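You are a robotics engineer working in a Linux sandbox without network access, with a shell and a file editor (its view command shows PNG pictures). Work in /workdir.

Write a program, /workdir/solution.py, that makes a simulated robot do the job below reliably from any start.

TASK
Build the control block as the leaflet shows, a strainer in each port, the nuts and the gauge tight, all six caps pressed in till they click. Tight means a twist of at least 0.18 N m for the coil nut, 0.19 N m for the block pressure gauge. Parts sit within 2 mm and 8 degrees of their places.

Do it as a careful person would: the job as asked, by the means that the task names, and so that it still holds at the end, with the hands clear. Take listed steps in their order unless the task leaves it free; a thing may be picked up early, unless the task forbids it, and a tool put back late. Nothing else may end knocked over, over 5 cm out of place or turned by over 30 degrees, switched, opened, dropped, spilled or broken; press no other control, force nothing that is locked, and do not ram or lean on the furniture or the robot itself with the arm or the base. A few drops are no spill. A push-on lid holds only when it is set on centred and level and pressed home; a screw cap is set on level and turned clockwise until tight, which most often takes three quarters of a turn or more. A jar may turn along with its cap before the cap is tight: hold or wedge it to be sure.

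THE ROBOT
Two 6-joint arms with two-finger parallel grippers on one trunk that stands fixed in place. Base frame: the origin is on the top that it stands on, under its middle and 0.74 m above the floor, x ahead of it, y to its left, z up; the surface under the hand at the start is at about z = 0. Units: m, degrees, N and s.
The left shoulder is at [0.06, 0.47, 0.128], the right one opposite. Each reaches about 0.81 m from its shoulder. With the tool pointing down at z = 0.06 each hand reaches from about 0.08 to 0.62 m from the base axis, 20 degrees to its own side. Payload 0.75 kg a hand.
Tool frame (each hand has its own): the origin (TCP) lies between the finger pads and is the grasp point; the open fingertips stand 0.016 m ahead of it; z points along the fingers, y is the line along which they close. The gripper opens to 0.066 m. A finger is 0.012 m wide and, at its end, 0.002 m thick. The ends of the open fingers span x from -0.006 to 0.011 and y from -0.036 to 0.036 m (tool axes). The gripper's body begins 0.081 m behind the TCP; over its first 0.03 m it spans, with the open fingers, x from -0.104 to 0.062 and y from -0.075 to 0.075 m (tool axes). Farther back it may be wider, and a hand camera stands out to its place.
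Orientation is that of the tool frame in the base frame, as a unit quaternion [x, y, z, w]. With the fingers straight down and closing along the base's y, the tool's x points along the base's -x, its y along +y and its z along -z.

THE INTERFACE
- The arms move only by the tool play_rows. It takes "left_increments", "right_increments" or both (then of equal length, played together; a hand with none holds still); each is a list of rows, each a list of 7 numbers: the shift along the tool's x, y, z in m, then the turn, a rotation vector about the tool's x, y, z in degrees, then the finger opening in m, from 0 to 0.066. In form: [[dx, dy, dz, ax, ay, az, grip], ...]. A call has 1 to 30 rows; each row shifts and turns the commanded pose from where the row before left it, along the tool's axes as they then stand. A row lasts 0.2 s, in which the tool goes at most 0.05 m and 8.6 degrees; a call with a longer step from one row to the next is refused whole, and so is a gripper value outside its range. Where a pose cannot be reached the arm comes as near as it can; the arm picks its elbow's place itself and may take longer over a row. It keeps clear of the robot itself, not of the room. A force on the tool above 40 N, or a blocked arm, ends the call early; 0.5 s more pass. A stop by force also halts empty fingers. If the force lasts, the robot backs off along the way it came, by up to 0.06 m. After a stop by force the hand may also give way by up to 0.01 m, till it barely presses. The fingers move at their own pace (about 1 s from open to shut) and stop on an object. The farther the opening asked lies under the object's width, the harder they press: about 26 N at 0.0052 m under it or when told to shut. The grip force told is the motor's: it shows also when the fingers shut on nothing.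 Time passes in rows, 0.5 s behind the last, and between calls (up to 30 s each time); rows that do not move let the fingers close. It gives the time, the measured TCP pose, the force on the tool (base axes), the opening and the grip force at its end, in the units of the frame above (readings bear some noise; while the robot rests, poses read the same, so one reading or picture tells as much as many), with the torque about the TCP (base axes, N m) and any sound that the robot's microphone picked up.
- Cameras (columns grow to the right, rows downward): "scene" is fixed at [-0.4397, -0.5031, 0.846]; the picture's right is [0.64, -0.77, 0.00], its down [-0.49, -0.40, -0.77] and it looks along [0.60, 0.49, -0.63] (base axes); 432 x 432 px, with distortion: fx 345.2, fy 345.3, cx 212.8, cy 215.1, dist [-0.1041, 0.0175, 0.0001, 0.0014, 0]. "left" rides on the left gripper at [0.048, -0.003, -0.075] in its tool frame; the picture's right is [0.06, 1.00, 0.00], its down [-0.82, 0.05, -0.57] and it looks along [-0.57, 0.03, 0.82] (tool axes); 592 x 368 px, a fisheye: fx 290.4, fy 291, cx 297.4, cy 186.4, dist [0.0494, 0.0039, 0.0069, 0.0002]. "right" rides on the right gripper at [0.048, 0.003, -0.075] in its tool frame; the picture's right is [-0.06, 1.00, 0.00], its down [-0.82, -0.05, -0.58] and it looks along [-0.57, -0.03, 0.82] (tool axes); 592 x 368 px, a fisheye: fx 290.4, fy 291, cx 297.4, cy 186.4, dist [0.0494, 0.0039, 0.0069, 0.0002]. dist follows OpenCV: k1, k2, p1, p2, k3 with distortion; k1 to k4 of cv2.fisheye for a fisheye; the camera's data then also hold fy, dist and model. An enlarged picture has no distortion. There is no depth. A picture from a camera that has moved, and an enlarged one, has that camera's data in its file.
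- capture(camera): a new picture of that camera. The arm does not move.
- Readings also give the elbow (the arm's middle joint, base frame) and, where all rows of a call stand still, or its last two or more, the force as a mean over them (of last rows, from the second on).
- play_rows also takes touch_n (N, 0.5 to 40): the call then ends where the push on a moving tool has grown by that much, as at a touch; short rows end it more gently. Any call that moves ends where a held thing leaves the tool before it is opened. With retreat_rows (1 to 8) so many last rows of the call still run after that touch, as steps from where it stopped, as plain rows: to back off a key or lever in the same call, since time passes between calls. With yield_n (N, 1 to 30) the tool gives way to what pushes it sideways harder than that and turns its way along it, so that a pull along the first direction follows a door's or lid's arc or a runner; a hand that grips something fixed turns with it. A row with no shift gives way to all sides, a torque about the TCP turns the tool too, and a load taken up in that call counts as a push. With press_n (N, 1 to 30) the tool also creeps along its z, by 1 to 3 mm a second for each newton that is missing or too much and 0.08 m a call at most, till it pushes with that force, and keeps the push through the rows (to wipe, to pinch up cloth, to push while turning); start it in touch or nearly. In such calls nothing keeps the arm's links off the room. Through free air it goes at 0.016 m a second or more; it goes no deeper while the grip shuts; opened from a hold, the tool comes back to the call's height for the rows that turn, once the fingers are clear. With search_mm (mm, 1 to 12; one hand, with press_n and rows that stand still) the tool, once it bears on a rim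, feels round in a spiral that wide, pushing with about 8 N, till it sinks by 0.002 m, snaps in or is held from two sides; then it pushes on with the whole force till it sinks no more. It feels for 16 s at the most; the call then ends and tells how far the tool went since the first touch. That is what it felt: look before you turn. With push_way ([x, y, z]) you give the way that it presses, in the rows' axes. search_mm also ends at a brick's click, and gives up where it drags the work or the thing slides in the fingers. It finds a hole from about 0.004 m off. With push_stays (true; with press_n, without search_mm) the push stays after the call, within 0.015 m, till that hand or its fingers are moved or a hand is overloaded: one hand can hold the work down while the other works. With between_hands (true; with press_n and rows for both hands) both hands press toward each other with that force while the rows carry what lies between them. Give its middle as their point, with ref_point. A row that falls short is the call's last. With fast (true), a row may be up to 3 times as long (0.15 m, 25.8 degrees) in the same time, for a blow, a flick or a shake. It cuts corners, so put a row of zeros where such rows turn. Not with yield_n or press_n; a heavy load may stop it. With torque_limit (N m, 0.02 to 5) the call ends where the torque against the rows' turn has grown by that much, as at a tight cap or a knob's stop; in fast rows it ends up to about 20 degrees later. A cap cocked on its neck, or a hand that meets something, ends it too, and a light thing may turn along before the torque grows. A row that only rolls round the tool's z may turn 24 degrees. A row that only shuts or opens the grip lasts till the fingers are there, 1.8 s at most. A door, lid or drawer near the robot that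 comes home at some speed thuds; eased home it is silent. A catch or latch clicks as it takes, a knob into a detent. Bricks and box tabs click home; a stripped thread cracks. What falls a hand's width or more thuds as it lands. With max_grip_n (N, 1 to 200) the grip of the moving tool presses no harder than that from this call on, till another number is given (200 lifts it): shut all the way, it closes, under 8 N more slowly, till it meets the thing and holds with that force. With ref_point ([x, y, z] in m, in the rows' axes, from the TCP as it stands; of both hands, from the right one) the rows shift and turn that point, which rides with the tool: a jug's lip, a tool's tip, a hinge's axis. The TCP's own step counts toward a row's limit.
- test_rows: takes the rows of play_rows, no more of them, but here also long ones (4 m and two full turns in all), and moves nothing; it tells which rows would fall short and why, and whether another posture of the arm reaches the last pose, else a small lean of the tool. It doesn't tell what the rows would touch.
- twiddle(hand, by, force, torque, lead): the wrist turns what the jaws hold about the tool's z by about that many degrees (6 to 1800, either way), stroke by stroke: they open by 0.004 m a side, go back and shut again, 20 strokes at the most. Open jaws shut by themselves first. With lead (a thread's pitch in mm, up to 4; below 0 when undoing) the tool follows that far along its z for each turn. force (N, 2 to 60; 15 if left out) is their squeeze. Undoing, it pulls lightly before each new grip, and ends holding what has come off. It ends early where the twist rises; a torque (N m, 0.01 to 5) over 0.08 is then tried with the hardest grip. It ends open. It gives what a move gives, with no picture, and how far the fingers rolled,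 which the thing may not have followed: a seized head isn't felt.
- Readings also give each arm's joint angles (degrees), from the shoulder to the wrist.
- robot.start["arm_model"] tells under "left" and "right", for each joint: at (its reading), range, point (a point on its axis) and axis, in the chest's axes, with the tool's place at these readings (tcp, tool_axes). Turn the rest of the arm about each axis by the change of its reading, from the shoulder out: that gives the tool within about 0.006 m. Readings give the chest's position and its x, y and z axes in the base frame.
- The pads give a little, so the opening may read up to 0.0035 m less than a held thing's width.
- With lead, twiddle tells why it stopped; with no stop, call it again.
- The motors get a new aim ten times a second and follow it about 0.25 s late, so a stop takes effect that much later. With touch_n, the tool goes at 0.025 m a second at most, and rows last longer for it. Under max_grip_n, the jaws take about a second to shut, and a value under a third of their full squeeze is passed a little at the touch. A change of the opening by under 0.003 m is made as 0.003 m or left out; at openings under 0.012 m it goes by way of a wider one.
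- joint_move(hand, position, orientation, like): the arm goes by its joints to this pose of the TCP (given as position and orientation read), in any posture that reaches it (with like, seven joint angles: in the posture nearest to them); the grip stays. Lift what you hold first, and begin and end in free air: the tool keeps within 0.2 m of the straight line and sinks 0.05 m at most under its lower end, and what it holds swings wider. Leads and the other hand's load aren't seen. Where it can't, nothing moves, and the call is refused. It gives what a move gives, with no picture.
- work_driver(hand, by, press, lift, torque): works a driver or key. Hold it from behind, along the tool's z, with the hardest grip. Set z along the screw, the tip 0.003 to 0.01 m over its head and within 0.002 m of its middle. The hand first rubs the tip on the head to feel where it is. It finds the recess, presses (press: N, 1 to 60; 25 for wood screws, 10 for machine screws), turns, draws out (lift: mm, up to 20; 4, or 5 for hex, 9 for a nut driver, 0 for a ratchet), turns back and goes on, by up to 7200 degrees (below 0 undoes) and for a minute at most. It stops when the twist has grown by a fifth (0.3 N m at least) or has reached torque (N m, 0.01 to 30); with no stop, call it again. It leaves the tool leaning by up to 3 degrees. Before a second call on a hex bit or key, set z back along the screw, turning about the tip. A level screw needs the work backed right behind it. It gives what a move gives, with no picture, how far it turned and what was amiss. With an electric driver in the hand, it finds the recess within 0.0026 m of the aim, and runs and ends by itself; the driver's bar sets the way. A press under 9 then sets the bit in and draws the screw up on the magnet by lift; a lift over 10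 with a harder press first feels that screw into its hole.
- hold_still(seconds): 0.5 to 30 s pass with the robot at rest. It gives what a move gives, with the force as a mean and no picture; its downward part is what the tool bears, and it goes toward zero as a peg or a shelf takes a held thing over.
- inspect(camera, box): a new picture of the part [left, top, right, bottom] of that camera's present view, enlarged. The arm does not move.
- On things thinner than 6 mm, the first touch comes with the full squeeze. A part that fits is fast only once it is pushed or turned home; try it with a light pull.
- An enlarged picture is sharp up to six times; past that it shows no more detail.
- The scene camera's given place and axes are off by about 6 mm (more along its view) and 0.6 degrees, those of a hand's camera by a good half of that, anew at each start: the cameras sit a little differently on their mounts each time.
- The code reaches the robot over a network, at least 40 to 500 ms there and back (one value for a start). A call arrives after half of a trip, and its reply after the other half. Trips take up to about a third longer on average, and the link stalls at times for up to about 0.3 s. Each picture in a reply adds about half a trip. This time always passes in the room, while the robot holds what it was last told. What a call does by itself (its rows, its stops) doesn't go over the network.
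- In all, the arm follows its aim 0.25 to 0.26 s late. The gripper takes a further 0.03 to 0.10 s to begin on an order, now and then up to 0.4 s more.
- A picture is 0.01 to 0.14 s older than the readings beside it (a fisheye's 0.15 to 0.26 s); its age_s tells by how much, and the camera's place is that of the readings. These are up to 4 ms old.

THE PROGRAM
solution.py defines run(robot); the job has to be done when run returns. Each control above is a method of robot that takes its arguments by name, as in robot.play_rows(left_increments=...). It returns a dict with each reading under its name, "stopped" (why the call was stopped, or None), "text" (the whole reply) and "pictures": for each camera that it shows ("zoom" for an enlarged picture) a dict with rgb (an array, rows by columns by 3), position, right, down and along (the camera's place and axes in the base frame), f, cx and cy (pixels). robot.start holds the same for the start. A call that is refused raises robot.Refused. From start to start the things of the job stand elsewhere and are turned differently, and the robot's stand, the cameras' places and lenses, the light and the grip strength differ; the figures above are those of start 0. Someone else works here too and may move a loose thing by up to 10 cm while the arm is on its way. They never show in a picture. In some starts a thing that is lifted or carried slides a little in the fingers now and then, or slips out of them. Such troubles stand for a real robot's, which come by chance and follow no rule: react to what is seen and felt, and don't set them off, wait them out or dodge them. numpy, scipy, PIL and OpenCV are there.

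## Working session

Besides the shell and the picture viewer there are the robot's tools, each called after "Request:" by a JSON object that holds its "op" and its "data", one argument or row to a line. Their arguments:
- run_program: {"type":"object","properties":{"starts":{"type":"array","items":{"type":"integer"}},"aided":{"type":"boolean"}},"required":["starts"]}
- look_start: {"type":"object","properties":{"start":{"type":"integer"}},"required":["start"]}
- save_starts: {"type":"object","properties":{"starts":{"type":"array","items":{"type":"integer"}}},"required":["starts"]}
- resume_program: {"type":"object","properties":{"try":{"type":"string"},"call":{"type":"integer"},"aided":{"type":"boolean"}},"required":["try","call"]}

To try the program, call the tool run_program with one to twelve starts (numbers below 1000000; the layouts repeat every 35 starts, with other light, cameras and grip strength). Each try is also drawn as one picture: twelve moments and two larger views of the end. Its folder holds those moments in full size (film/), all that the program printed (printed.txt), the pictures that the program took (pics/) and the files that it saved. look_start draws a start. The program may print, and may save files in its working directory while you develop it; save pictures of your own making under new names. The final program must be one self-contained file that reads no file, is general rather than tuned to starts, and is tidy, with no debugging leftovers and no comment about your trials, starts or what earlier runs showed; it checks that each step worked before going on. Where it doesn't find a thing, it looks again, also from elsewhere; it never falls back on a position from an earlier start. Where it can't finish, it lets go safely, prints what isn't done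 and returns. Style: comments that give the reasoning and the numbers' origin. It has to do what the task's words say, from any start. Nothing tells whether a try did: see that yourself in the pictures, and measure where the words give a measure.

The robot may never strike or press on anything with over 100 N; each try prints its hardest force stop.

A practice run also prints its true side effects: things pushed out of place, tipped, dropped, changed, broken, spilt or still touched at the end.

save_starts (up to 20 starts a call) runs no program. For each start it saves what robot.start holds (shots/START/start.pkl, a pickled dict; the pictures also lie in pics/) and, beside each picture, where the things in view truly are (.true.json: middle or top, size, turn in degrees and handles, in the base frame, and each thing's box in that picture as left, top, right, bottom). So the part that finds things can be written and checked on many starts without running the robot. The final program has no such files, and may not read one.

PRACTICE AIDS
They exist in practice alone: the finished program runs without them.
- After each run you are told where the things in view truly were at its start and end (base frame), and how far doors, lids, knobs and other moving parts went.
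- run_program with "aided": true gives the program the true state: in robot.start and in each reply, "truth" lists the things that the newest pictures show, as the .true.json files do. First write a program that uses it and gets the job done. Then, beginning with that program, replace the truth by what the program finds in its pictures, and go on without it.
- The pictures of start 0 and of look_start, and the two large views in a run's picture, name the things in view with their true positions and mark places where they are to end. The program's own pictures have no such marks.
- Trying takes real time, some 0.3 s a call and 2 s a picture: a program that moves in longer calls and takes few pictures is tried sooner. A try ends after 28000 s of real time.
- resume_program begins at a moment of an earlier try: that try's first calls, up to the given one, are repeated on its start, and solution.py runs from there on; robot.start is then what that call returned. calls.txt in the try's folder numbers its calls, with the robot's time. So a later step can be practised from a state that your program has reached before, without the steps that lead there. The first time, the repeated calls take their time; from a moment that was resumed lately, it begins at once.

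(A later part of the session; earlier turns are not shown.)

```bash
cd /workdir; cat dev/src/70_plan.py dev/src/80_skills.py
```

```text
# ---------------------------------------------------------------- choosing arm, grip and way

HOVER = 0.045  # the hand stops this far over a part to look at it
ROOMS = (0.012, 0.009, 0.006, 0.004)  # the fingers open this much wider than the part, as space allows
RELAY = 5.0  # setting a part down and taking it anew, in the units of effort()


class Seat:
    """Where a part belongs. `home` is its pose there; its foot meets the hole or the stem `mouth`
    higher up, and the fingers can take it down to `handed` over home."""

    def __init__(self, shape, home, mouth, handed):
        self.shape, self.home, self.mouth, self.handed = shape, home, mouth, handed
        self.on_stem, self.snaps = shape in (SPACER, COIL, NUT), shape in (PORT_CAP, TERMINAL_CAP)
        self.twist = {NUT: 0.18, GAUGE: 0.19}.get(shape)  # N m that the task calls tight
        self.part, self.clicked, self.pushes, self.done = None, False, 0, False

    def at_home(self):
        return self.part is not None and (self.part.T - self.home)[2, 3] < 2 * MM


@functools.cache
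def grips_of(shape):
    """Tool poses in the part's frame, from all round each closing axis, and the widths they hold."""
    grips, widths = [], []
    for axis, width, point, least, most in shape.holds:
        sides = (1,) if shape.round and axis is EY else (1, -1)  # a round part's spin gives the other side
        for angle, side in itertools.product((*range(-170, 181, 10), -135, -45, 45, 135), sides):
            if least <= abs(angle) <= most:
                R = swing(EY, axis) @ ry(angle * DEG) @ np.diag([-side, side, -1.0])
                grips.append(pose(point - R @ PAD, R))
                widths.append(width)
    return np.array(grips), np.array(widths)


def headroom(tools, width, level):
    """How far the tool poses must be raised to keep the open fingers' ends 1.5 mm over the level."""
    x, y, z = np.moveaxis(np.abs(tools[..., 2, :3]), -1, 0)
    return np.maximum(level + 1.5 * MM + 0.0058 * x + (width / 2 + 0.008) * y + 0.016 * z - tools[..., 2, 3], 0)


def opening_for(arm, tool, width, solids):
    """The opening that leaves the fingers about as much room outside as inside."""
    q = arm.joints_for(moved(tool, EZ * np.array([[0], [0.008], [0.02]])))
    solids = standing_over(apply(tool, PAD)[2] - 4 * MM, solids)
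    gaps = [min(room / 2, 1.5 * clearance(arm, q, finger_balls(width + room), solids).min()) for room in ROOMS]
    return width + ROOMS[np.argmax(gaps)]


def standing_over(level, solids):
    """The solids that the fingers can meet while they stay over that level."""
    return [solid for solid in solids if solid.high[2] > level + MM]


def strain(value, easy, most):
    """No effort up to `easy`. Beyond it, more than two relays, so that only a part in a fix is taken so."""
    share = (value - easy) / (most - easy)
    return np.where(share > 1, np.inf, 2 * RELAY * (share > 0) * (1 + share))


def effort(arm, tools, width, solids, heights, level=0.0):
    """How awkward the tool poses are, when raised by each of `heights`; infinite if they cannot be taken.

    One unit is a lean of 30 degrees, an elbow 15 degrees into its weak stretch, a hand 6 mm into
    the berth that the robot keeps from itself (as if its fingers were wide open), or a gap of 7 mm.
    """
    q = arm.joints_for(moved(tools, EZ * np.array(heights)[:, None, None]))
    spare = np.minimum(q - JOINT_LOW + np.eye(6)[2] * 4 * DEG, JOINT_HIGH - q).min((0, 2))  # for corrections on the spot
    cost = np.where(arm.allows(q).all(0), strain(-spare, -3.5 * DEG, -1.5 * DEG), np.inf)
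    cost += (np.arccos(np.clip(-tools[:, 2, 2], -1, 1)) / (30 * DEG)) ** 2
    cost += (np.maximum(45 * DEG - q[..., 2].min(0), 0) / (15 * DEG)) ** 2
    hand = forward(arm.hand, q[0])[:, :3] @ np.c_[WIDE_HAND[:, :3], np.ones(len(WIDE_HAND))].T
    foot = norm(hand - np.c_[[*shoulder(arm.hand)[:2], 0.06]], axis=1) - WIDE_HAND[:, 3]
    cost += (np.maximum(arm.berth - foot.min(1), 0) / (6 * MM)) ** 2
    gap = np.full(len(tools), 0.014)
    for raised, (balls, near) in itertools.product(q, ((BODY_BALLS, solids + [level_slab(0)]),
                                                       (finger_balls(width + 6 * MM), standing_over(level, solids)))):
        alive = np.isfinite(cost) & (gap > -MM)
        if alive.any():
            gap[alive] = np.minimum(gap[alive], clearance(arm, raised[alive], balls, near))
    return cost + 0.014 / np.maximum(gap, MM) - 1 + strain(-gap, -MM, MM)  # the fingers can open 1 mm less a side


class Planner:
    """Finds the least effort by which parts of one shape get to their seats.

    A part may have to be set down on the way: to pass it to the other arm, to stand it up or to
    take it at another angle. `whim` adds chance to the efforts, so that a retry goes another way.
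    """

    def __init__(self, bench, shape, whim=0.0):
        self.bench, self.shape, self.whim = bench, shape, whim
        self.grips, self.widths = grips_of(shape)
        self.spins = pose(R=rz(np.arange(36 if shape.round else 1) * 10 * DEG))
        self.random = np.random.default_rng(round(whim * 1000))

    def reckon(self, places, grips, widths, solids, heights, lean, level=0.0, bearable=np.inf):
        """For each place, arm and grip: the least effort, and the part's pose spun about its axis to suit."""
        spun = np.array(places)[:, None] @ self.spins
        tools = spun[:, :, None] @ grips
        lift = headroom(tools, widths, level)
        askew = np.abs(tools[..., 2, 1])  # one finger over the other
        pain = (strain(np.arccos(np.clip(-tools[..., 2, 2], -1, 1)), lean, 1.3 * lean) + strain(lift, 3 * MM, 5 * MM)
                + strain(askew, np.sin(22 * DEG), np.sin(35 * DEG)) + 6 * askew)
        cost = np.full((len(self.bench.arms), *pain.shape), np.inf)
        for (k, arm), width in itertools.product(enumerate(self.bench.arms), set(widths)):
            these = (pain < bearable) & (widths == width)
            if these.any():
                cost[k][these] = effort(arm, moved(tools[these], EZ * lift[these, None]), width, solids, heights, level)
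        cost = (cost + pain + self.whim * self.random.random(cost.shape)).swapaxes(0, 1)
        return cost.min(2), spun[np.arange(len(spun))[:, None, None], cost.argmin(2)]

    def at_rest(self, places, grips, widths, but=None, bearable=np.inf):
        return self.reckon(places, grips, widths, self.bench.solids(but), (0, 0.015, HOVER), 51 * DEG,
                           underside(self.shape, places[0]), bearable)

    def at_seat(self, seat, grips, widths, but=None):
        """A straight push is best made with straight fingers, so a lean is limited to about 30 degrees here."""
        low = seat.handed + 5 * MM * (seat.shape is STRAINER)  # the fingers' ends stop on the block there
        heights = np.linspace(0, seat.mouth + 0.008 - low, 3)
        cost, places = self.reckon([moved(seat.home, EZ * low)], grips, widths, self.bench.solids(but), heights, 33 * DEG)
        return cost[0], moved(places[0], -EZ * low)

    def relays(self, lying):
        """Open places on the table in front of the block, as (pose, rest); in all rests, if `lying`."""
        spots = self.bench.open_spots(self.shape, (0.19, 0, 0))
        return [(pose(spot, rz(yaw)) @ resting, rest) for rest, resting in enumerate(self.shape.rests)
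                if rest == 0 or lying and rest != self.shape.wobbly for spot in spots[:4 if rest else None]
                for yaw in np.arange(1 if self.shape.spins(rest) else 8) * 45 * DEG]

    def regrips(self, relays):
        """The effort of each arm and grip at each relay."""
        return self.at_rest([T for T, _ in relays], self.grips, self.widths, bearable=RELAY)[0]

    def onward(self, seat, regrips, but=None):
        """The effort left once an arm has a grip, and once the part rests at each relay."""
        left = self.at_seat(seat, self.grips, self.widths, but)[0]
        for _ in range(4):
            resting = RELAY + (regrips + left).min((1, 2))
            left = np.minimum(left, (regrips + resting[:, None, None]).min(0))
        return left, resting

    def choose_pick(self, parts, seats):
        """The easiest job out of the best sharing of the parts among the seats.

        Returns seat, arm, part, grip and width, or None if no grip will do.
        """
        regrips = self.regrips(self.relays(any(part.rest for part in parts)))
        ends = [np.eye(4), self.shape.flip] if self.shape.reversible else [np.eye(4)]
        picks = [self.at_rest(part.T @ ends, self.grips, self.widths, part) for part in parts]
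        onward = [self.onward(seat, regrips, parts[0])[0] for seat in seats]
        total = np.array([[cost + left for left in onward] for cost, _ in picks])
        least = np.minimum(total.min((2, 3, 4)), 1000)
        p, s = min(zip(*linear_sum_assignment(least)), key=least.__getitem__)
        if least[p, s] < 1000:
            end, k, g = np.unravel_index(total[p, s].argmin(), total[p, s].shape)
            parts[p].T = picks[p][1][end, k, g]
            self.least = least[p, s]  #D
            return seats[s], self.bench.arms[k], parts[p], self.grips[g], self.widths[g]

    def choose_release(self, arm, seat):
        """Where the part goes as it truly lies in the hand: its pose, and its rest if that is not the seat."""
        k, grip, width = self.bench.arms.index(arm), inv(arm.load.T), np.array([arm.width + 1.4 * MM])
        direct, place = self.at_seat(seat, grip[None], width)
        if direct[k, 0] > RELAY:
            relays = self.relays(arm.load.rest or self.whim)
            cost, spun = self.at_rest([T for T, _ in relays], grip[None], width)
            cost = cost[:, k, 0] + self.onward(seat, self.regrips(relays))[1]
            if cost.min() < direct[k, 0]:
                return spun[cost.argmin(), k, 0], relays[cost.argmin()][1]
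        if np.isinf(direct[k, 0]):
            raise Setback(f"no place for the {self.shape.name} as it lies in the hand")
        return place[k, 0], None
# ---------------------------------------------------------------- handling parts

def examine(arm):
    """Measures how the part truly lies in the fingers: it shifts when they shut, and may slide later."""
    load, best = arm.load, None
    view = arm.look(apply(arm.tool @ load.T, load.shape.middle), load.shape.span + 0.016)
    view.hidden = np.zeros_like(view.fingers)  # the camera looks in between the fingers
    seen_from = inv(view.in_tool)
    for x, z, tilt in sorted(itertools.product((0, -4, 4), (0, 4, -4), (0, -12, 12)), key=np.count_nonzero):
        guess = pivoted(PAD, pose((x * MM, 0, z * MM), ry(tilt * DEG))) @ load.T
        fit = load.shape.fit(view, lambda d: seen_from @ pivoted(PAD, nudge(d)) @ guess,
                             (2 * MM, MM, 2 * MM, 0.015, 0.06, 0.02), (24, 14, 8, 4, 3))
        if best is None or fit.score > best.score + 0.03:
            best = fit
        if best.share > 0.58:
            break
    note('exam', best, offset(pose(PAD), view.in_tool @ best.T @ inv(load.T) @ pose(PAD)), 'n%d' % np.count_nonzero((x, z, tilt)), view=view, fit=(load.shape, best.T))  #D
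    if best.share < 0.3:
        raise Setback(f"the {load.shape.name} cannot be made out in the hand")
    load.T = view.in_tool @ best.T


def pick(bench, arm, part, grip, width):
    """Looks at the part from close by, takes it by the grip and lifts it."""
    def grasp():
        tool = part.T @ grip
        return moved(tool, EZ * headroom(tool, width, underside(part.shape, part.T)))

    bench.go(arm, moved(grasp(), EZ * HOVER), opening_for(arm, grasp(), width, bench.solids(part)))
    part = bench.confirm(arm.look(part.middle), part)
    tool, solids = grasp(), bench.solids(part)
    if np.isinf(effort(arm, tool[None], width, solids, (0, 0.015))):
        raise Setback(f"no room for the hand at the {part.shape.name}")
    if not arm.admits(moved(tool, -EZ * MM)):
        arm.berth += 3 * MM
        raise Setback(f"this grip on the {part.shape.name} takes the hand too near the robot")
    arm.grip = min(opening_for(arm, tool, width, solids), OPEN)
    # The fingers are lined up while their ends are still over the part.
    over = apply(part.T, part.shape.corners)[:, 2].max() - apply(tool, PAD)[2] + 0.008
    arm.glide(moved(tool, EZ * (over + 0.007)))
    m0 = arm.settle(moved(tool, EZ * over), MM, 2.5 * MM)
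    n0 = arm.tries  #D
    arm.glide(moved(tool, EZ * 8 * MM))
    m1 = arm.settle(tool, 0.8 * MM, MM, tries=4)
    slack = apply(inv(arm.tool), part.middle) - apply(inv(grip), part.shape.middle)
    part.weight = 0  # whatever happens now, the next look knows better
    arm.set_grip(0)
    note('grasp', m0, n0, m1, arm.tries, 'w%.1f/%.1f' % (arm.width * 1e3, width * 1e3))  #D
    if not -3.6 * MM < arm.width - width < 1.5 * MM:  # the pads give by up to 3.5 mm
        raise Setback(f"the fingers did not shut on the {part.shape.name} as they should")
    bench.loose.remove(part)
    arm.load = Part(part.shape, moved(inv(grip), slack * (1, 0, 1)), part.rest)
    on_stem = norm(apply(bench.block, STEMS) - part.middle * (1, 1, 0) - EZ * BLOCK_TOP, axis=1).min() < 0.025
    arm.rise(max(HOVER, on_stem * (STEM_TOP + 0.012 - underside(part.shape, part.T))))
    examine(arm)


def bring(bench, arm, place, height):
    """Carries the part to `height` over the pose `place`, and measures it there once more."""
    planned = arm.load.T
    bench.go(arm, within_reach(arm, moved(place, EZ * height) @ inv(planned)))
    examine(arm)
    slid = offset(inv(planned), inv(arm.load.T))
    if norm(slid[:3]) > 4 * MM or norm(slid[3:]) > 6 * DEG:
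        raise Setback(f"the {arm.load.shape.name} has slid in the fingers")


def lower(arm, place, gap, tolerance):
    """Sets the part's foot `gap` over the pose `place`; returns the tool pose that would put it there."""
    tool = place @ inv(arm.load.T)
    if (arm.tool - tool)[2, 3] > gap + 0.012:
        arm.glide(moved(tool, EZ * (gap + 0.007)))
    m0 = arm.settle(moved(tool, EZ * gap), tolerance, 1.5 * MM, arm.load.T[:3, 3])
    note('lower', m0, arm.tries, '%.1f°' % (norm(offset(arm.tool, tool)[3:]) / DEG))  #D
    return tool


def let_go(bench, arm):
    arm.set_grip(opening_for(arm, arm.tool, arm.width + MM, bench.solids()))
    arm.load = None


def set_down(bench, arm, place, rest):
    """Rests the part on the table, to be taken anew."""
    shape = arm.load.shape
    bring(bench, arm, place, HOVER)
    bench.update(arm.look(place[:3, 3]))
    if min(solid.distance(apply(place, shape.middle)) for solid in bench.solids()) < shape.span + 0.005:
        raise Setback("something lies where the part was to be set down")
    arm.hop(moved(lower(arm, place, 3 * MM, 1.5 * MM), -EZ * 2 * MM), free=False)
    rested = arm.tool @ arm.load.T
    note('rested', offset(place, rested))  #D
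    let_go(bench, arm)
    bench.loose.append(Part(shape, moved(place, (rested - place)[:3, 3] * (1, 1, 0)), rest))
    arm.rise(HOVER)


def put_aside(bench, arm):
    """Lays the part on open table however it sits in the fingers, for when nothing else will do; returns where."""
    spot = bench.open_spots(arm.load.shape, (0.2, -0.2 * SIDE[arm.hand], 0))[0]
    tool = pose(spot, downward(0))
    low = min(apply(tool @ arm.load.T, arm.load.shape.corners)[:, 2].min(), -0.016)
    bench.go(arm, moved(tool, EZ * (HOVER - low)))
    arm.glide(moved(tool, EZ * (3 * MM - low)))
    let_go(bench, arm)
    arm.rise(HOVER)
    return spot


def height_in_seat(bench, view, seat, heights):
    """How far over its home the part is seen on the seat's axis, trying from each of `heights`; or None."""
    shape, eye = seat.shape, apply(inv(seat.home), view.camera[:3, 3])
    higher = [other for other in bench.fitted if other is not seat.part and other.T[2, 3] > seat.home[2, 3]]
    view.hidden = view.fingers | view.cover(lumps_of(higher), view.camera)
    seen_from, best = inv(view.camera) @ seat.home, None
    for height in heights:
        def outline(from_part):
            columns = shape.outline(from_part)
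            X = columns[0] + EZ * height
            if seat.on_stem:
                hidden = behind_cylinder(eye, X + unit(eye - X) * MM, (0, 0), 0.0068, -1, seat.mouth)
            else:
                way = (seat.mouth - MM - X[:, 2:]) / (eye[2] - X[:, 2:])
                hidden = (way[:, 0] > 0) & (norm((X + way * (eye - X))[:, :2], axis=1) > 0.0066)
            return [column[~hidden] for column in columns]

        fit = Fit(view, outline, lambda x: seen_from @ pose(x[:3] + EZ * height, rz(x[3])),
                  (0.7 * MM, 0.7 * MM, 2 * MM, 0.08), (20, 12, 7, 4, 3), slack=1.5)
        if best is None or fit.score > best.score + 0.03:
            best = fit
    found = view.camera @ best.T
    note('seat', best, offset(seat.home, found), view=view, fit=(shape, best.T))  #D
    # Filled seats give a share over 0.5 and a fifth or more of the part's colour; empty ones up to 0.4 and a twelfth.
    coloured = telltale(view, shape, view.hidden)[Part(shape, found).showing(view, view.hidden)[0]]
    return found if best.share > 0.45 and best.count >= 8 and coloured.sum() > 0.1 * coloured.size else None


def peck(arm, mouth, depth):
    """Lets the part down in short steps; returns whether it gets `depth` below the pose `mouth`.

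    The arm is soft sideways, so a chamfer leads the part in from about a millimetre off.
    """
    tool = lower(arm, mouth, 2.5 * MM, 0.6 * MM)
    seen = []  #D
    for level in (0.5 * MM, 3.5 * MM, 6.5 * MM):
        arm.hop(moved(tool, -EZ * level), free=False)
        sunk = (mouth - arm.tool @ arm.load.T)[2, 3]
        seen.append((arm.tool @ arm.load.T - mouth)[:3, 3])  #D
        if sunk > depth:
            break
    note('peck', *seen)  #D
    return sunk > depth


# Where to try for a hole (mm): at its reckoned middle, then on two rings round it.
TRIES = np.array([(0, 0, 0)] * 2 + [rz(a * DEG)[:, 0] * 1.1 for a in (0, 180, 60, 240, 120, 300)]
                 + [rz(a * DEG)[:, 0] * 2.1 for a in (30, 210, 90, 270, 150, 330)]) * MM


def insert(bench, arm, seat, place):
    """Puts the part into its hole or over its stem, as far as the fingers can take it, and lets go."""
    def above():
        return (arm.tool @ arm.load.T - seat.home)[2, 3] - seat.handed

    mouth = moved(place, EZ * seat.mouth)
    bring(bench, arm, mouth, 0.02)
    arm.sounds.clear()
    if not any(peck(arm, moved(mouth, shift), min(4 * MM, 0.6 * (seat.mouth - seat.handed))) for shift in TRIES):
        raise Setback(f"the {seat.shape.name} does not go into its place")
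    arm.glide(moved(arm.tool, -EZ * (above() + MM)), 0.006)
    note('down', (arm.tool @ arm.load.T - seat.home)[:3, 3], '%.1f' % (above() * 1e3))  #D
    if seat.snaps or above() > 2.5 * MM:  # the pads hold some 25 N along the fingers
        arm.push((10, 16, 22) if seat.snaps else (5, 10), arm.load.T[:3, 3])
    if above() > 5.5 * MM and not seat.on_stem:  # let go there, it would topple
        raise Setback(f"the {seat.shape.name} does not go down far enough")
    try:
        let_go(bench, arm)
        arm.rise(max(0.035, STEM_TOP + 0.012 - apply(arm.tool, PAD)[2]) if seat.on_stem else 0.035)
    finally:
        seat.clicked = arm.snapped()  # a cap that the grip held askew snaps only once it is let go
    return arm.look(seat.home[:3, 3] + EZ * seat.shape.middle[2], seat.shape.span + 0.02)


def upright_arm(bench, point, width, solids):
    """The arm that best points straight down at `point`, whichever way its fingers stand; and that pose."""
    tools = pose(point + PAD, downward(np.arange(12) * 30 * DEG))
    costs = [effort(arm, tools, width, solids, (0, 0.004)) + 0.3 * (arm not in bench.out) for arm in bench.arms]
    k, n = np.unravel_index(np.argmin(costs), np.shape(costs))
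    if np.isinf(costs[k][n]):
        raise Setback("neither arm can point straight down there")
    return bench.arms[k], tools[n]


def push_home(bench, seat):
    """Presses a cap with the shut fingers' ends, which cannot slide as a grip does."""
    top = seat.part.T[:3, 3] + EZ * (seat.shape.height + 8 * MM)
    arm, tool = upright_arm(bench, top, 0, bench.solids(seat.part))
    bench.go(arm, within_reach(arm, moved(tool, EZ * 0.02)), 0)
    arm.sounds.clear()
    arm.glide(moved(tool, EZ * 7 * MM))
    arm.settle(tool, MM, 1.5 * MM)
    arm.hop(moved(tool, -EZ * 6 * MM), free=False)
    note('touch', apply(arm.tool, PAD) - seat.home[:3, 3])  #D
    try:
        arm.push((16, 22, 27, 30), EZ * 0.016)  # push fits take up to 25 N; the robot stops at 40 N
        arm.rise(0.03)
    finally:
        seat.clicked, seat.pushes = arm.snapped(), seat.pushes + 1


STROKE = 165 * DEG  # the last joint turns 175 degrees either way


def tighten(bench, seat):
    """Screws a nut or the gauge home, stroke by stroke, by the last joint alone."""
    width, point = seat.shape.holds[0][1:3]
    # The soft arm sinks by up to 7 mm in a stroke; from this height the fingers' ends stay off the coil.
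    arm, tool = upright_arm(bench, apply(seat.home, point + EZ * 5 * MM), width, bench.solids(seat.part))
    opening = width + 0.009

    def poised(height):
        """The tool's pose at this height over its hold, with the last joint as it stands."""
        return arm.tool_at(np.r_[arm.joints_for(moved(tool, EZ * height))[:5], arm.q[5]])

    def astray():
        """A grip that slips rolls sideways off the part."""
        return norm((arm.tool - tool)[:2, 3]) > 3 * MM

    def take_hold(roll):
        """Grips anew at this angle of the last joint; returns the twist that its own friction shows."""
        if astray():
            arm.rise(0.02)
            arm.hop(poised(0.014))
        arm.hop(poised(0.007))  # so that the way back drags nothing along
        arm.roll(roll - 6 * DEG - arm.q[5])
        m0 = arm.settle(poised(0), 0.7 * MM, 1.2 * MM)
        arm.roll(6 * DEG)
        idle = arm.twist
        arm.set_grip(0)
        note('hold', m0, arm.tries, 'idle%.2f w%.1f' % (idle, arm.width * 1e3))  #D
        if abs(arm.width - width) > 4 * MM:
            raise Setback(f"the fingers did not shut on the {seat.shape.name} as they should")
        return idle

    def stroke():
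        """Turns through the joint's whole range; returns whether the part resisted on the way."""
        take_hold(-STROKE)
        # The stop on torque comes about 0.3 s late; the big gauge, on which no grip slips, is turned slower.
        step, stopped = (11 if seat.shape is NUT else 5.5) * DEG, None
        while not (stopped or astray()) and arm.q[5] < STROKE - 8 * DEG:
            stopped = arm.roll(min(STROKE - arm.q[5], 29.9 * step), step, torque_limit=0.08)
        note('stroke', '%.0f° %.2f' % (arm.q[5] / DEG, arm.twist), apply(arm.tool, PAD) - apply(tool, PAD), stopped and 'stopped')  #D
        arm.set_grip(opening)
        return stopped or astray()

    def nip():
        """Turns on in steps of 2 degrees; returns the twist that two readings showed, in units of tight."""
        idle, twists = take_hold(-60 * DEG), [0, 0]
        while len(twists) < 22 and sorted(twists)[-2] < 1.5 and not astray():
            arm.roll(2 * DEG)
            twists.append((arm.twist - idle) / seat.twist)
        note('nip', [round(float(t * seat.twist), 2) for t in twists[2:]], apply(arm.tool, PAD) - apply(tool, PAD), arm.sounds)  #D
        arm.set_grip(opening)
        return sorted(twists)[-2]

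    bench.go(arm, within_reach(arm, moved(tool, EZ * 0.025)), opening)
    arm.glide(moved(tool, EZ * 4 * MM))
    # The joint's friction blurs the twist by about a quarter of what is asked for, so the aim is half
    # as much again. A weak grip slips before that; then three nips beyond the mark will do.
    nips = 0
    for _ in range(16):
        if nips or stroke():
            twist = nip()
            nips = nips + 1 if twist > 0.7 else 0
            if twist > 1.5 or nips >= 3 and twist > 1.1:
                return arm.rise(0.03)
    raise Setback(f"the {seat.shape.name} turns without getting tight")
```

```bash
cd /workdir; cat dev/src/90_run.py
```

```text
# ---------------------------------------------------------------- the job

class Job:
    """Works through the leaflet's steps: strainers, port caps, gauge, spacers, coils, nuts, terminal caps."""
    PATIENCE = 14  # setbacks in a row after which a step is given up

    def __init__(self, robot):
        self.bench, self.seats, self.seat, self.lost_at = Bench(robot), {}, None, None

    def lay_out(self):
        """The seats' heights (mm over the table) were found by letting each part down onto the block."""
        for shape, places, home, mouth, handed in (
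                (STRAINER, PORTS, 25, 56, 43), (PORT_CAP, PORTS, 48, 56, 48), (GAUGE, [GAUGE_HOLE], 44, 56, 52),
                (SPACER, STEMS, 65, 127, 65), (COIL, STEMS, 74, 127, 74), (NUT, STEMS, 118, 127, 123),
                (TERMINAL_CAP, STEMS + COIL.SOCKET, 94, 102, 94)):
            self.seats[shape] = [Seat(shape, self.bench.block @ pose((*place[:2], home * MM)),
                                      (mouth - home) * MM, (handed - home) * MM) for place in places]

    def undone(self):
        return [seat for seats in self.seats.values() for seat in seats if not seat.done]

    def work(self):
        steps = setbacks = 0
        while (not self.seats or self.undone()) and setbacks <= self.PATIENCE and steps <= 3 * self.PATIENCE:
            left, steps = len(self.undone()), steps + 1
            checkpoint(self)  #D
            try:
                if self.seats:
                    self.advance(self.seats[self.undone()[0].shape], setbacks)
                else:
                    self.bench.survey(self.bench.calibrate())
                    self.lay_out()
            except Exception as setback:  # whatever it was, backing off and looking again is the remedy
                print(f"{self.undone()[0].shape.name if left else 'survey'}: {setback}")
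                isinstance(setback, Setback) or note('CRASH', traceback.format_exc())  #D
                setbacks += 1
                self.recover()
            if len(self.undone()) != left:
                steps = setbacks = 0

    def advance(self, seats, setbacks):
        """Takes the next step towards filling these seats."""
        bench, shape = self.bench, seats[0].shape
        for seat in seats:
            if seat.part and not seat.done:
                return self.finish(seat)
        planner = Planner(bench, shape, whim=0.7 * setbacks)
        arm = next((arm for arm in bench.arms if arm.load), None)
        if arm and setbacks % 4 == 3:  # it will not go as it is held
            self.lost_at = put_aside(bench, arm)
            return
        if arm is None:
            parts = [part for part in bench.loose if part.shape is shape]
            # A lost part may be in the way of the others; one that was never seen may be behind them.
            if bench.missing(shape) > 0 and not (parts and setbacks > 3):
                return self.find(seats)
            parts = [part for part in parts if part.rest == PERCHED] or parts
            choice = planner.choose_pick(parts, [seat for seat in seats if not seat.part])
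            if choice is None:
                bench.reconsider(parts[0])
                raise Setback("no grip gets one to its place")
            self.seat, arm, part, grip, width = choice
            self.lost_at = part.middle
            note('\nPICK', shape.name, seats.index(self.seat), arm.hand, part.middle[:3], 'rest%d lean%.0f w%.0f e%.0f' % (part.rest, angle_between((part.T @ grip)[:3, 2], -EZ) / DEG, width * 1e3, planner.least))  #D
            pick(bench, arm, part, grip, width)
        place, rest = planner.choose_release(arm, self.seat)
        note('\nTO', 'seat' if rest is None else 'rest%d' % rest, place[:2, 3], 'lean%.0f' % (angle_between((place @ inv(arm.load.T))[:3, 2], -EZ) / DEG))  #D
        self.lost_at = place[:3, 3]
        if rest is not None:
            set_down(bench, arm, place, rest)
        elif not self.occupied(self.seat, insert(bench, arm, self.seat, place)):
            raise Setback("it is not seen in its place")

    def views_of(self, seat):
        """Yields close pictures of the seat, the first from the robot's side."""
        bench, point = self.bench, seat.home[:3, 3] + EZ * min(seat.shape.high[2], 0.03)
        arm = min(bench.arms, key=lambda arm: norm(point - shoulder(arm.hand)) - 0.08 * (arm in bench.out))
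        for yaw in (35, 80, -10, 125):
            try:
                bench.go(arm, within_reach(arm, looking_at(point, SIDE[arm.hand] * yaw * DEG, 0, 0.17)), 0.05)
            except Setback:
                continue
            yield arm.look(point, seat.shape.span + 0.02)

    def occupied(self, seat, view):
        """Whether the picture shows a part in the seat; the map follows what it shows."""
        T = height_in_seat(self.bench, view, seat, sorted({0, seat.handed, min(seat.mouth, seat.handed + 5 * MM)}))
        if seat.part:
            self.bench.fitted.remove(seat.part)
        seat.part = None if T is None else Part(seat.shape, T, PERCHED)
        if seat.part:
            self.bench.fitted.append(seat.part)
        return T is not None

    def finish(self, seat):
        """Tightens or presses what needs it, and counts the seat as done if the part is seen at home."""
        note('\nFINISH', seat.shape.name)  #D
        self.lost_at = seat.home[:3, 3]
        if seat.twist:
            tighten(self.bench, seat)
        elif seat.snaps and not seat.clicked:
            push_home(self.bench, seat)
        elif seat.at_home():
            seat.done = True
            return
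        if not any(self.occupied(seat, view) and seat.at_home() for view in self.views_of(seat)):
            seat.clicked = False
            if seat.part and seat.shape in (SPACER, COIL):  # it has jammed on the stem and must come off again
                self.bench.fitted.remove(seat.part)
                self.bench.loose.append(seat.part)
                seat.part = None
            raise Setback("it is not seen at home")
        if seat.snaps and not seat.clicked:
            if seat.pushes < 3:
                raise Setback("no click was heard")
            print(f"{seat.shape.name}: no click was heard, but it sits at home and gives no further")
        if seat.shape is NUT:
            self.aim_at_socket(self.seats[NUT].index(seat))
        seat.done = True

    def aim_at_socket(self, n):
        """The nut may have taken its coil along as far as the rail allows, and the socket with it."""
        coil, cap = self.seats[COIL][n], self.seats[TERMINAL_CAP][n]
        for view in self.views_of(coil):
            T = height_in_seat(self.bench, view, coil, [0])
            if T is not None:
                coil.part.T, cap.home[:2, 3] = T, apply(T, COIL.SOCKET)[:2]
                return
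        raise Setback("the coil under the nut cannot be made out")

    def find(self, seats):
        """Looks for a part that is unaccounted for; it may have fallen into a seat."""
        for seat in seats:
            if not seat.part and self.lost_at is not None and norm((seat.home[:3, 3] - self.lost_at)[:2]) < 0.08:
                if any(self.occupied(seat, view) for view in itertools.islice(self.views_of(seat), 2)):
                    return
        self.bench.search(seats[0].shape, self.lost_at)
        if self.bench.missing(seats[0].shape) > 0:
            raise Setback("one is nowhere to be seen")

    def recover(self):
        """After a setback: notes a lost load, frees the fingers and draws the hand straight up."""
        for arm in self.bench.out:
            try:
                if arm.load and not arm.holding():
                    self.lost_at, arm.load = arm.tool[:3, 3], None
                if not arm.load and arm.grip == 0:
                    arm.set_grip(arm.width + 0.008)
                tips = apply(arm.tool @ arm.load.T, arm.load.shape.corners) if arm.load else apply(arm.tool, [PAD])
                over_block = (np.abs(apply(inv(self.bench.block), arm.tool[:3, 3]))[:2] < (0.09, 0.17)).all()
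                rise = (STEM_TOP + 0.015 if over_block else 0.05) - tips[:, 2].min()
                if rise > 0:
                    arm.rise(rise)
            except Setback as setback:
                print(f"while backing off: {setback}")

    def leave(self):
        """Lays down what is still held, takes the hands away and tells what is not done."""
        for arm in self.bench.arms:
            for _ in range(3):
                try:
                    if arm.load:
                        put_aside(self.bench, arm)
                    if arm in self.bench.out:
                        self.bench.park(arm)
                except Setback as setback:
                    print(f"while leaving: {setback}")
                    self.recover()
        for shape in SHAPES:
            count = sum(not seat.done for seat in self.seats[shape]) if self.seats else stock(shape)
            if count:
                print(f"not done: {count} of {stock(shape)} {shape.name}(s)")


def run(robot):
    job = Job(robot)
    job.work()
    job.leave()
```

```bash
cd /workdir; python3 dev/build.py x; python3 dev/lint.py solution.py; wc solution.py; cat dev/build.py; cat dev/hooks.py; cat dev/x_drop.py; cat dev/o.py
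```

```text
  2194  14548 110804 solution.py
import glob,sys,re
src=sorted(glob.glob('/workdir/dev/src/*.py'))
txt='\n\n'.join(open(f).read().rstrip('\n')+'\n' for f in src)
open('/workdir/dev/lib.py','w').write(txt)
mode=sys.argv[1] if len(sys.argv)>1 else ''
if mode=='x':   # final: strip debug lines
    out=''.join(l for l in txt.splitlines(True) if not l.rstrip().endswith('#D'))
    out=re.sub(r'\b(m0|m1) = ','',out)
    open('/workdir/solution.py','w').write(out)
if mode=='d':   # dev: library + hooks in one file (frozen per run); optional resume checkpoint and extra code file
    extra=open(sys.argv[3]).read() if len(sys.argv)>3 else ''
    open('/workdir/solution.py','w').write(txt+'\n\nRESUME=%r\n'%(sys.argv[2] if len(sys.argv)>2 else '')+open('/workdir/dev/hooks.py').read()+extra)
# ---- development hooks
import pickle, time, os, sys, traceback, re, io
STATE=dict(calls=0,time=0,reply={},looks=0,ck=0)
LOG=open('log.txt','a',buffering=1)
class Proxy:
    def __init__(s,robot): s._r=robot; s.start=robot.start; s.Refused=robot.Refused
    def __getattr__(s,name):
        f=getattr(s._r,name)
        def call(**k):
            try: r=f(**k)
            except s.Refused as e: note('REFUSED',name,str(e)[:100]); raise
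            STATE['calls']+=1; STATE['time']=r.get('time_s',STATE['time']); STATE['reply']=r
            if name in ('play_rows','joint_move'):
                STATE['moved']=r; t=said()
                if ('stopped' in t or 'heard' in t or 'short' in t) and not ('press_n' in k or 'torque_limit' in k): note('!!',t)
            return r
        return call
def said():
    keep=[l for l in STATE['moved']['text'].split('\n') if not l.startswith(('left_','right_','chest','time_s','left joints','right joints','truth'))]
    t='|'.join(keep)
    for a,b in (('; the commanded pose is now the measured one',''),('tool went since the first touch','went'),('it sank and bears again, or is held from two sides','sank'),('the torque grew by the amount asked','torque'),(' hand)',')')): t=t.replace(a,b)
    return t[:220]
def _fmt(a):
    if isinstance(a,Fit): return '%d/%.2f'%(a.count,a.share)
    if isinstance(a,np.ndarray) and a.ndim==1: return '['+' '.join('%.1f'%(x*1e3 if i<3 else x/DEG) for i,x in enumerate(a))+']'
    if isinstance(a,list) and not a: return ''
    return str(a)
def note(tag,*a,view=None,fit=None):
    if fit is not None:
        with open('fits.pkl','ab') as f: pickle.dump((view.index,tag,fit[0].name,fit[1]),f)
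    LOG.write('%s%4.0f %s%s %s\n'%('\n'*tag.count('\n'),STATE['time'],tag.strip(),'' if view is None else '#%d'%view.index,' '.join(_fmt(x) for x in a)))
def record(*a):
    with open('rec.pkl','ab') as f: pickle.dump(a,f)
_print=print
def print(*a):
    note('PRINT',*a); STATE['prints']=STATE.get('prints',0)+1
    if STATE['prints']<=4: _print('%.0f'%STATE['time'],str(*a)[:110])
_look=Arm.look
def _look2(self,*a,**k):
    v=_look(self,*a,**k); pic=STATE['reply']['pictures']['zoom']; v.index=STATE['looks']; STATE['looks']+=1
    ok,jpg=cv2.imencode('.jpg',pic['rgb'],[cv2.IMWRITE_JPEG_QUALITY,95,cv2.IMWRITE_JPEG_SAMPLING_FACTOR,cv2.IMWRITE_JPEG_SAMPLING_FACTOR_444])
    rec=dict(pic={k:x for k,x in pic.items() if k!='rgb'},jpg=jpg,hand=self.hand,q=self.q.copy(),reading=self.reading,width=self.width,offsets=self.offsets.copy(),mount=self.mount.copy(),base=self.base.copy(),mount_doubt=self.mount_doubt,time=STATE['time'],by=sys._getframe(1).f_code.co_name,truth=STATE['reply'].get('truth'),load=self.load and (self.load.shape.name,self.load.T))
    with open('looks.pkl','ab') as f: pickle.dump(rec,f)
    return v
Arm.look=_look2
class _P(pickle.Pickler):
    def persistent_id(s,o):
        if isinstance(o,Shape): return 'S'+o.name
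        if isinstance(o,Proxy): return 'R'
        if isinstance(o,type) and o.__name__ in ('Job','Bench','Arm','Calibration','Solid','Part','Seat','View'): return 'C'+o.__name__
        if isinstance(o,np.ndarray) and o.shape==(592,592,3): return 'N'
class _U(pickle.Unpickler):
    def persistent_load(s,p): return {'S':lambda:[x for x in SHAPES if x.name==p[1:]][0],'R':lambda:s.robot,'C':lambda:globals()[p[1:]],'N':lambda:None}[p[0]]()
def checkpoint(job):
    import gzip
    os.makedirs('ck',exist_ok=True)
    with gzip.open('ck/%d.pkl'%STATE['ck'],'wb',1) as f: _P(f,2).dump(job)
    LOG.write('     ck%d t=%.1f calls=%d\n'%(STATE['ck'],STATE['time'],STATE['calls'])); STATE['ck']+=1
def restore(path,robot):
    import gzip
    u=_U(gzip.open(path)); u.robot=robot; return u.load()
def run(robot):
    t0=time.time(); c0=time.process_time(); robot=Proxy(robot); job=restore(RESUME,robot) if RESUME else Job(robot)
    try:
        try: globals().get('experiment',Job.work)(job)
        except Setback as e: print(f'giving up: {e}')
        checkpoint(job); job.leave()
    except Exception: note('CRASH',traceback.format_exc()); _print(traceback.format_exc()[-500:])
    _print('done',[sum(s.done for s in S) for S in job.seats.values()],'setbacks',STATE.get('prints',0),'sim %.0f real %.0f cpu %.0f'%(STATE['time'],time.time()-t0,time.process_time()-c0))
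DROP=dict(rng=None,n=0)
_follow=Arm.follow
def _follow2(self,waypoints):
    if DROP['rng'] is None and self.load: DROP['rng']=np.random.default_rng(int(abs(self.offsets[3])*1e7))
    rng=DROP['rng']; name=self.load and self.load.shape.name
    if name and DROP['n']<4 and rng.random()<dict(coil=.4,gauge=.3).get(name,.06):
        path=[self.q,*waypoints]; aims=self.steps([self.lagged(b,np.clip((b-a)/DEG,-1,1)) for a,b in zip(path,path[1:])])
        k=rng.integers(3,9)
        if len(aims)>k+2:
            DROP['n']+=1
            self.play(aims[:k+1]); self.set_grip(min(OPEN,self.width+.014)); self.play([self.aim]*3)
            note('\nDROP',name,self.tool[:3,3]); self.grip=0
            raise Setback('dropped on purpose')
    return _follow(self,waypoints)
Arm.follow=_follow2
# offline helpers
import sys; sys.path.insert(0,'/workdir/dev')
from lib import *; import lib, pickle, time, json, glob
np.set_printoptions(precision=2,suppress=True,linewidth=200)
class Stub:
    base=np.eye(4); tool_at=Arm.tool_at
def records(run):
    out=[]
    with open(f'/workdir/runs/{run}/looks.pkl','rb') as f:
        while True:
            try: out.append(pickle.load(f))
            except Exception: return out
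def view_of(r,cal=None):
    a=Stub(); a.__dict__.update({k:r[k] for k in ('hand','q','reading','width','offsets','mount','mount_doubt','base') if k in r})
    if cal: a.offsets,a.mount,a.base=(*cal['arms'][a.hand],np.eye(4))[:3]; a.mount_doubt=.0015
    pic=dict(r['pic'],rgb=cv2.imdecode(r['jpg'],1)); v=View(pic,a); v.raw=pic['rgb']; v.rec=r; return v
def load(run):
    cal=pickle.load(open(f'/workdir/runs/{run}/cal.pkl','rb')); return cal,[view_of(r,cal) for r in records(run)]
def mosaic(ims,cols=4,size=370,name='/workdir/tmp/a.png',labels=None):
    out=[]
    for i,im in enumerate(ims):
        im=cv2.resize(np.ascontiguousarray(im[...,::-1]).astype(np.uint8),(size,size),interpolation=cv2.INTER_AREA if im.shape[0]>size else cv2.INTER_CUBIC); cv2.putText(im,str(labels[i] if labels else i),(5,18),0,.55,(255,0,255),2); out.append(im)
    while len(out)%cols: out.append(out[0]*0)
    cv2.imwrite(name,np.vstack([np.hstack(out[i:i+cols]) for i in range(0,len(out),cols)]))
def draw(im,uv,c=(255,0,255),k=1):
    for u in np.atleast_2d(uv):
        if np.abs(u).max()<5000: cv2.circle(im,tuple(int(round(x*16)) for x in ((u+.5)*k-.5)),16,c,-1,cv2.LINE_AA,4)
def rect(v,O,u,w,half,size=400,step=5,grid=True):
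    t=(np.arange(size)+.5-size/2)/size*2*half*MM; P=np.array(O)+t[None,:,None]*u-t[:,None,None]*w
    Y=apply(inv(v.camera),P.reshape(-1,3)); Y[:,2]=np.maximum(Y[:,2],1e-3); uv=v.pixels(Y).reshape(size,size,2).astype(np.float32)
    im=cv2.remap(v.raw,uv,None,cv2.INTER_CUBIC); g=im.copy()
    for k in range(-int(half/step),int(half/step)+1):
        p=int(round(size/2+k*step*size/2/half-.5)); c=(255,0,255) if k==0 else (255,255,255) if k%2==0 else (0,0,0)
        cv2.line(g,(p,0),(p,size),c,1); cv2.line(g,(0,p),(size,p),c,1)
    return cv2.addWeighted(im,.7,g,.3,0) if grid else im
def overlay(v,outline,T,pad=1.25,size=400,crop=True):
    X,uv,n,ch,sg=visible_outline(v,outline,T)
    if len(uv)==0 or not crop: c=np.array([296,296.]); h=296
    else: c=(uv.min(0)+uv.max(0))/2; h=(uv.max(0)-uv.min(0)).max()/2*pad
    k=size/2/h; M=np.array([[k,0,size/2-k*c[0]],[0,k,size/2-k*c[1]]]); im=cv2.warpAffine(v.raw,M,(size,size),flags=cv2.INTER_CUBIC)
    im=(255*(im/255.)**.8).astype(np.uint8)
    for u in uv: draw(im,M@np.r_[u,1])
    return im
NAMES={'coil spacer':SPACER,'valve coil':COIL,'port strainer':STRAINER,'coil nut':NUT,'terminal cap':TERMINAL_CAP,'block port cap':PORT_CAP}
def truth_of(V):
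    T={}
    for v in V:
        for t in v.rec['truth'] or []: T[t['name'],tuple(t['centre'])]=t
    return list(T.values())
def _shape(n): return [s for s in SHAPES if s.name==n][0]
import copyreg
for c in (Turned,Coil,Strainer): copyreg.pickle(c,lambda s:(_shape,(s.name,)))
def plot(series,w=300,h=220,title='',lim=None):
    im=np.full((h,w,3),255,np.uint8); A=np.concatenate([np.c_[x,y] for x,y,*_ in series]); lo,hi=(A.min(0),A.max(0)) if lim is None else map(np.array,lim)
    P=lambda x,y:np.c_[8+(np.array(x)-lo[0])/(hi[0]-lo[0]+1e-9)*(w-16),h-8-(np.array(y)-lo[1])/(hi[1]-lo[1]+1e-9)*(h-30)].astype(np.int32)
    cv2.polylines(im,[P([lo[0],hi[0]],[0,0]),P([0,0],[lo[1],hi[1]])],False,(200,200,200),1)
    for x,y,c,line in series:
        p=P(x,y)
        if line: cv2.polylines(im,[p],False,c,1)
        for u in p: cv2.circle(im,tuple(map(int,u)),2,c,-1)
    cv2.putText(im,'%s x%.1f..%.1f y%.2f..%.2f'%(title,lo[0],hi[0],lo[1],hi[1]),(2,12),0,.4,(0,0,0),1); return im
def sheet(ims,cols): cv2.imwrite('/workdir/tmp/a.png',np.vstack([np.hstack(ims[i:i+cols]) for i in range(0,len(ims),cols)]))
import gzip
class _U(pickle.Unpickler):
    def persistent_load(s,p): return {'S':lambda:_shape(p[1:]),'R':lambda:None,'C':lambda:getattr(lib,p[1:]),'N':lambda:None}[p[0]]()
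def ck(run,t):
    import re
    L=[(int(a),float(b),int(c)) for a,b,c in re.findall(r'ck(\d+) t=([\d.]+) calls=(\d+)',open(f'/workdir/runs/{run}/log.txt').read())]
    n=[l for l in L if l[1]<=t][-1]; job=_U(gzip.open(f'/workdir/runs/{run}/ck/{n[0]}.pkl')).load(); job.at=n; return job
def recs(run):
    out=[]
    with open(f'/workdir/runs/{run}/rec.pkl','rb') as f:
        while True:
            try: out.append(pickle.load(f))
            except Exception: return out
Stub.load=None; Stub.tool=Arm.tool
```

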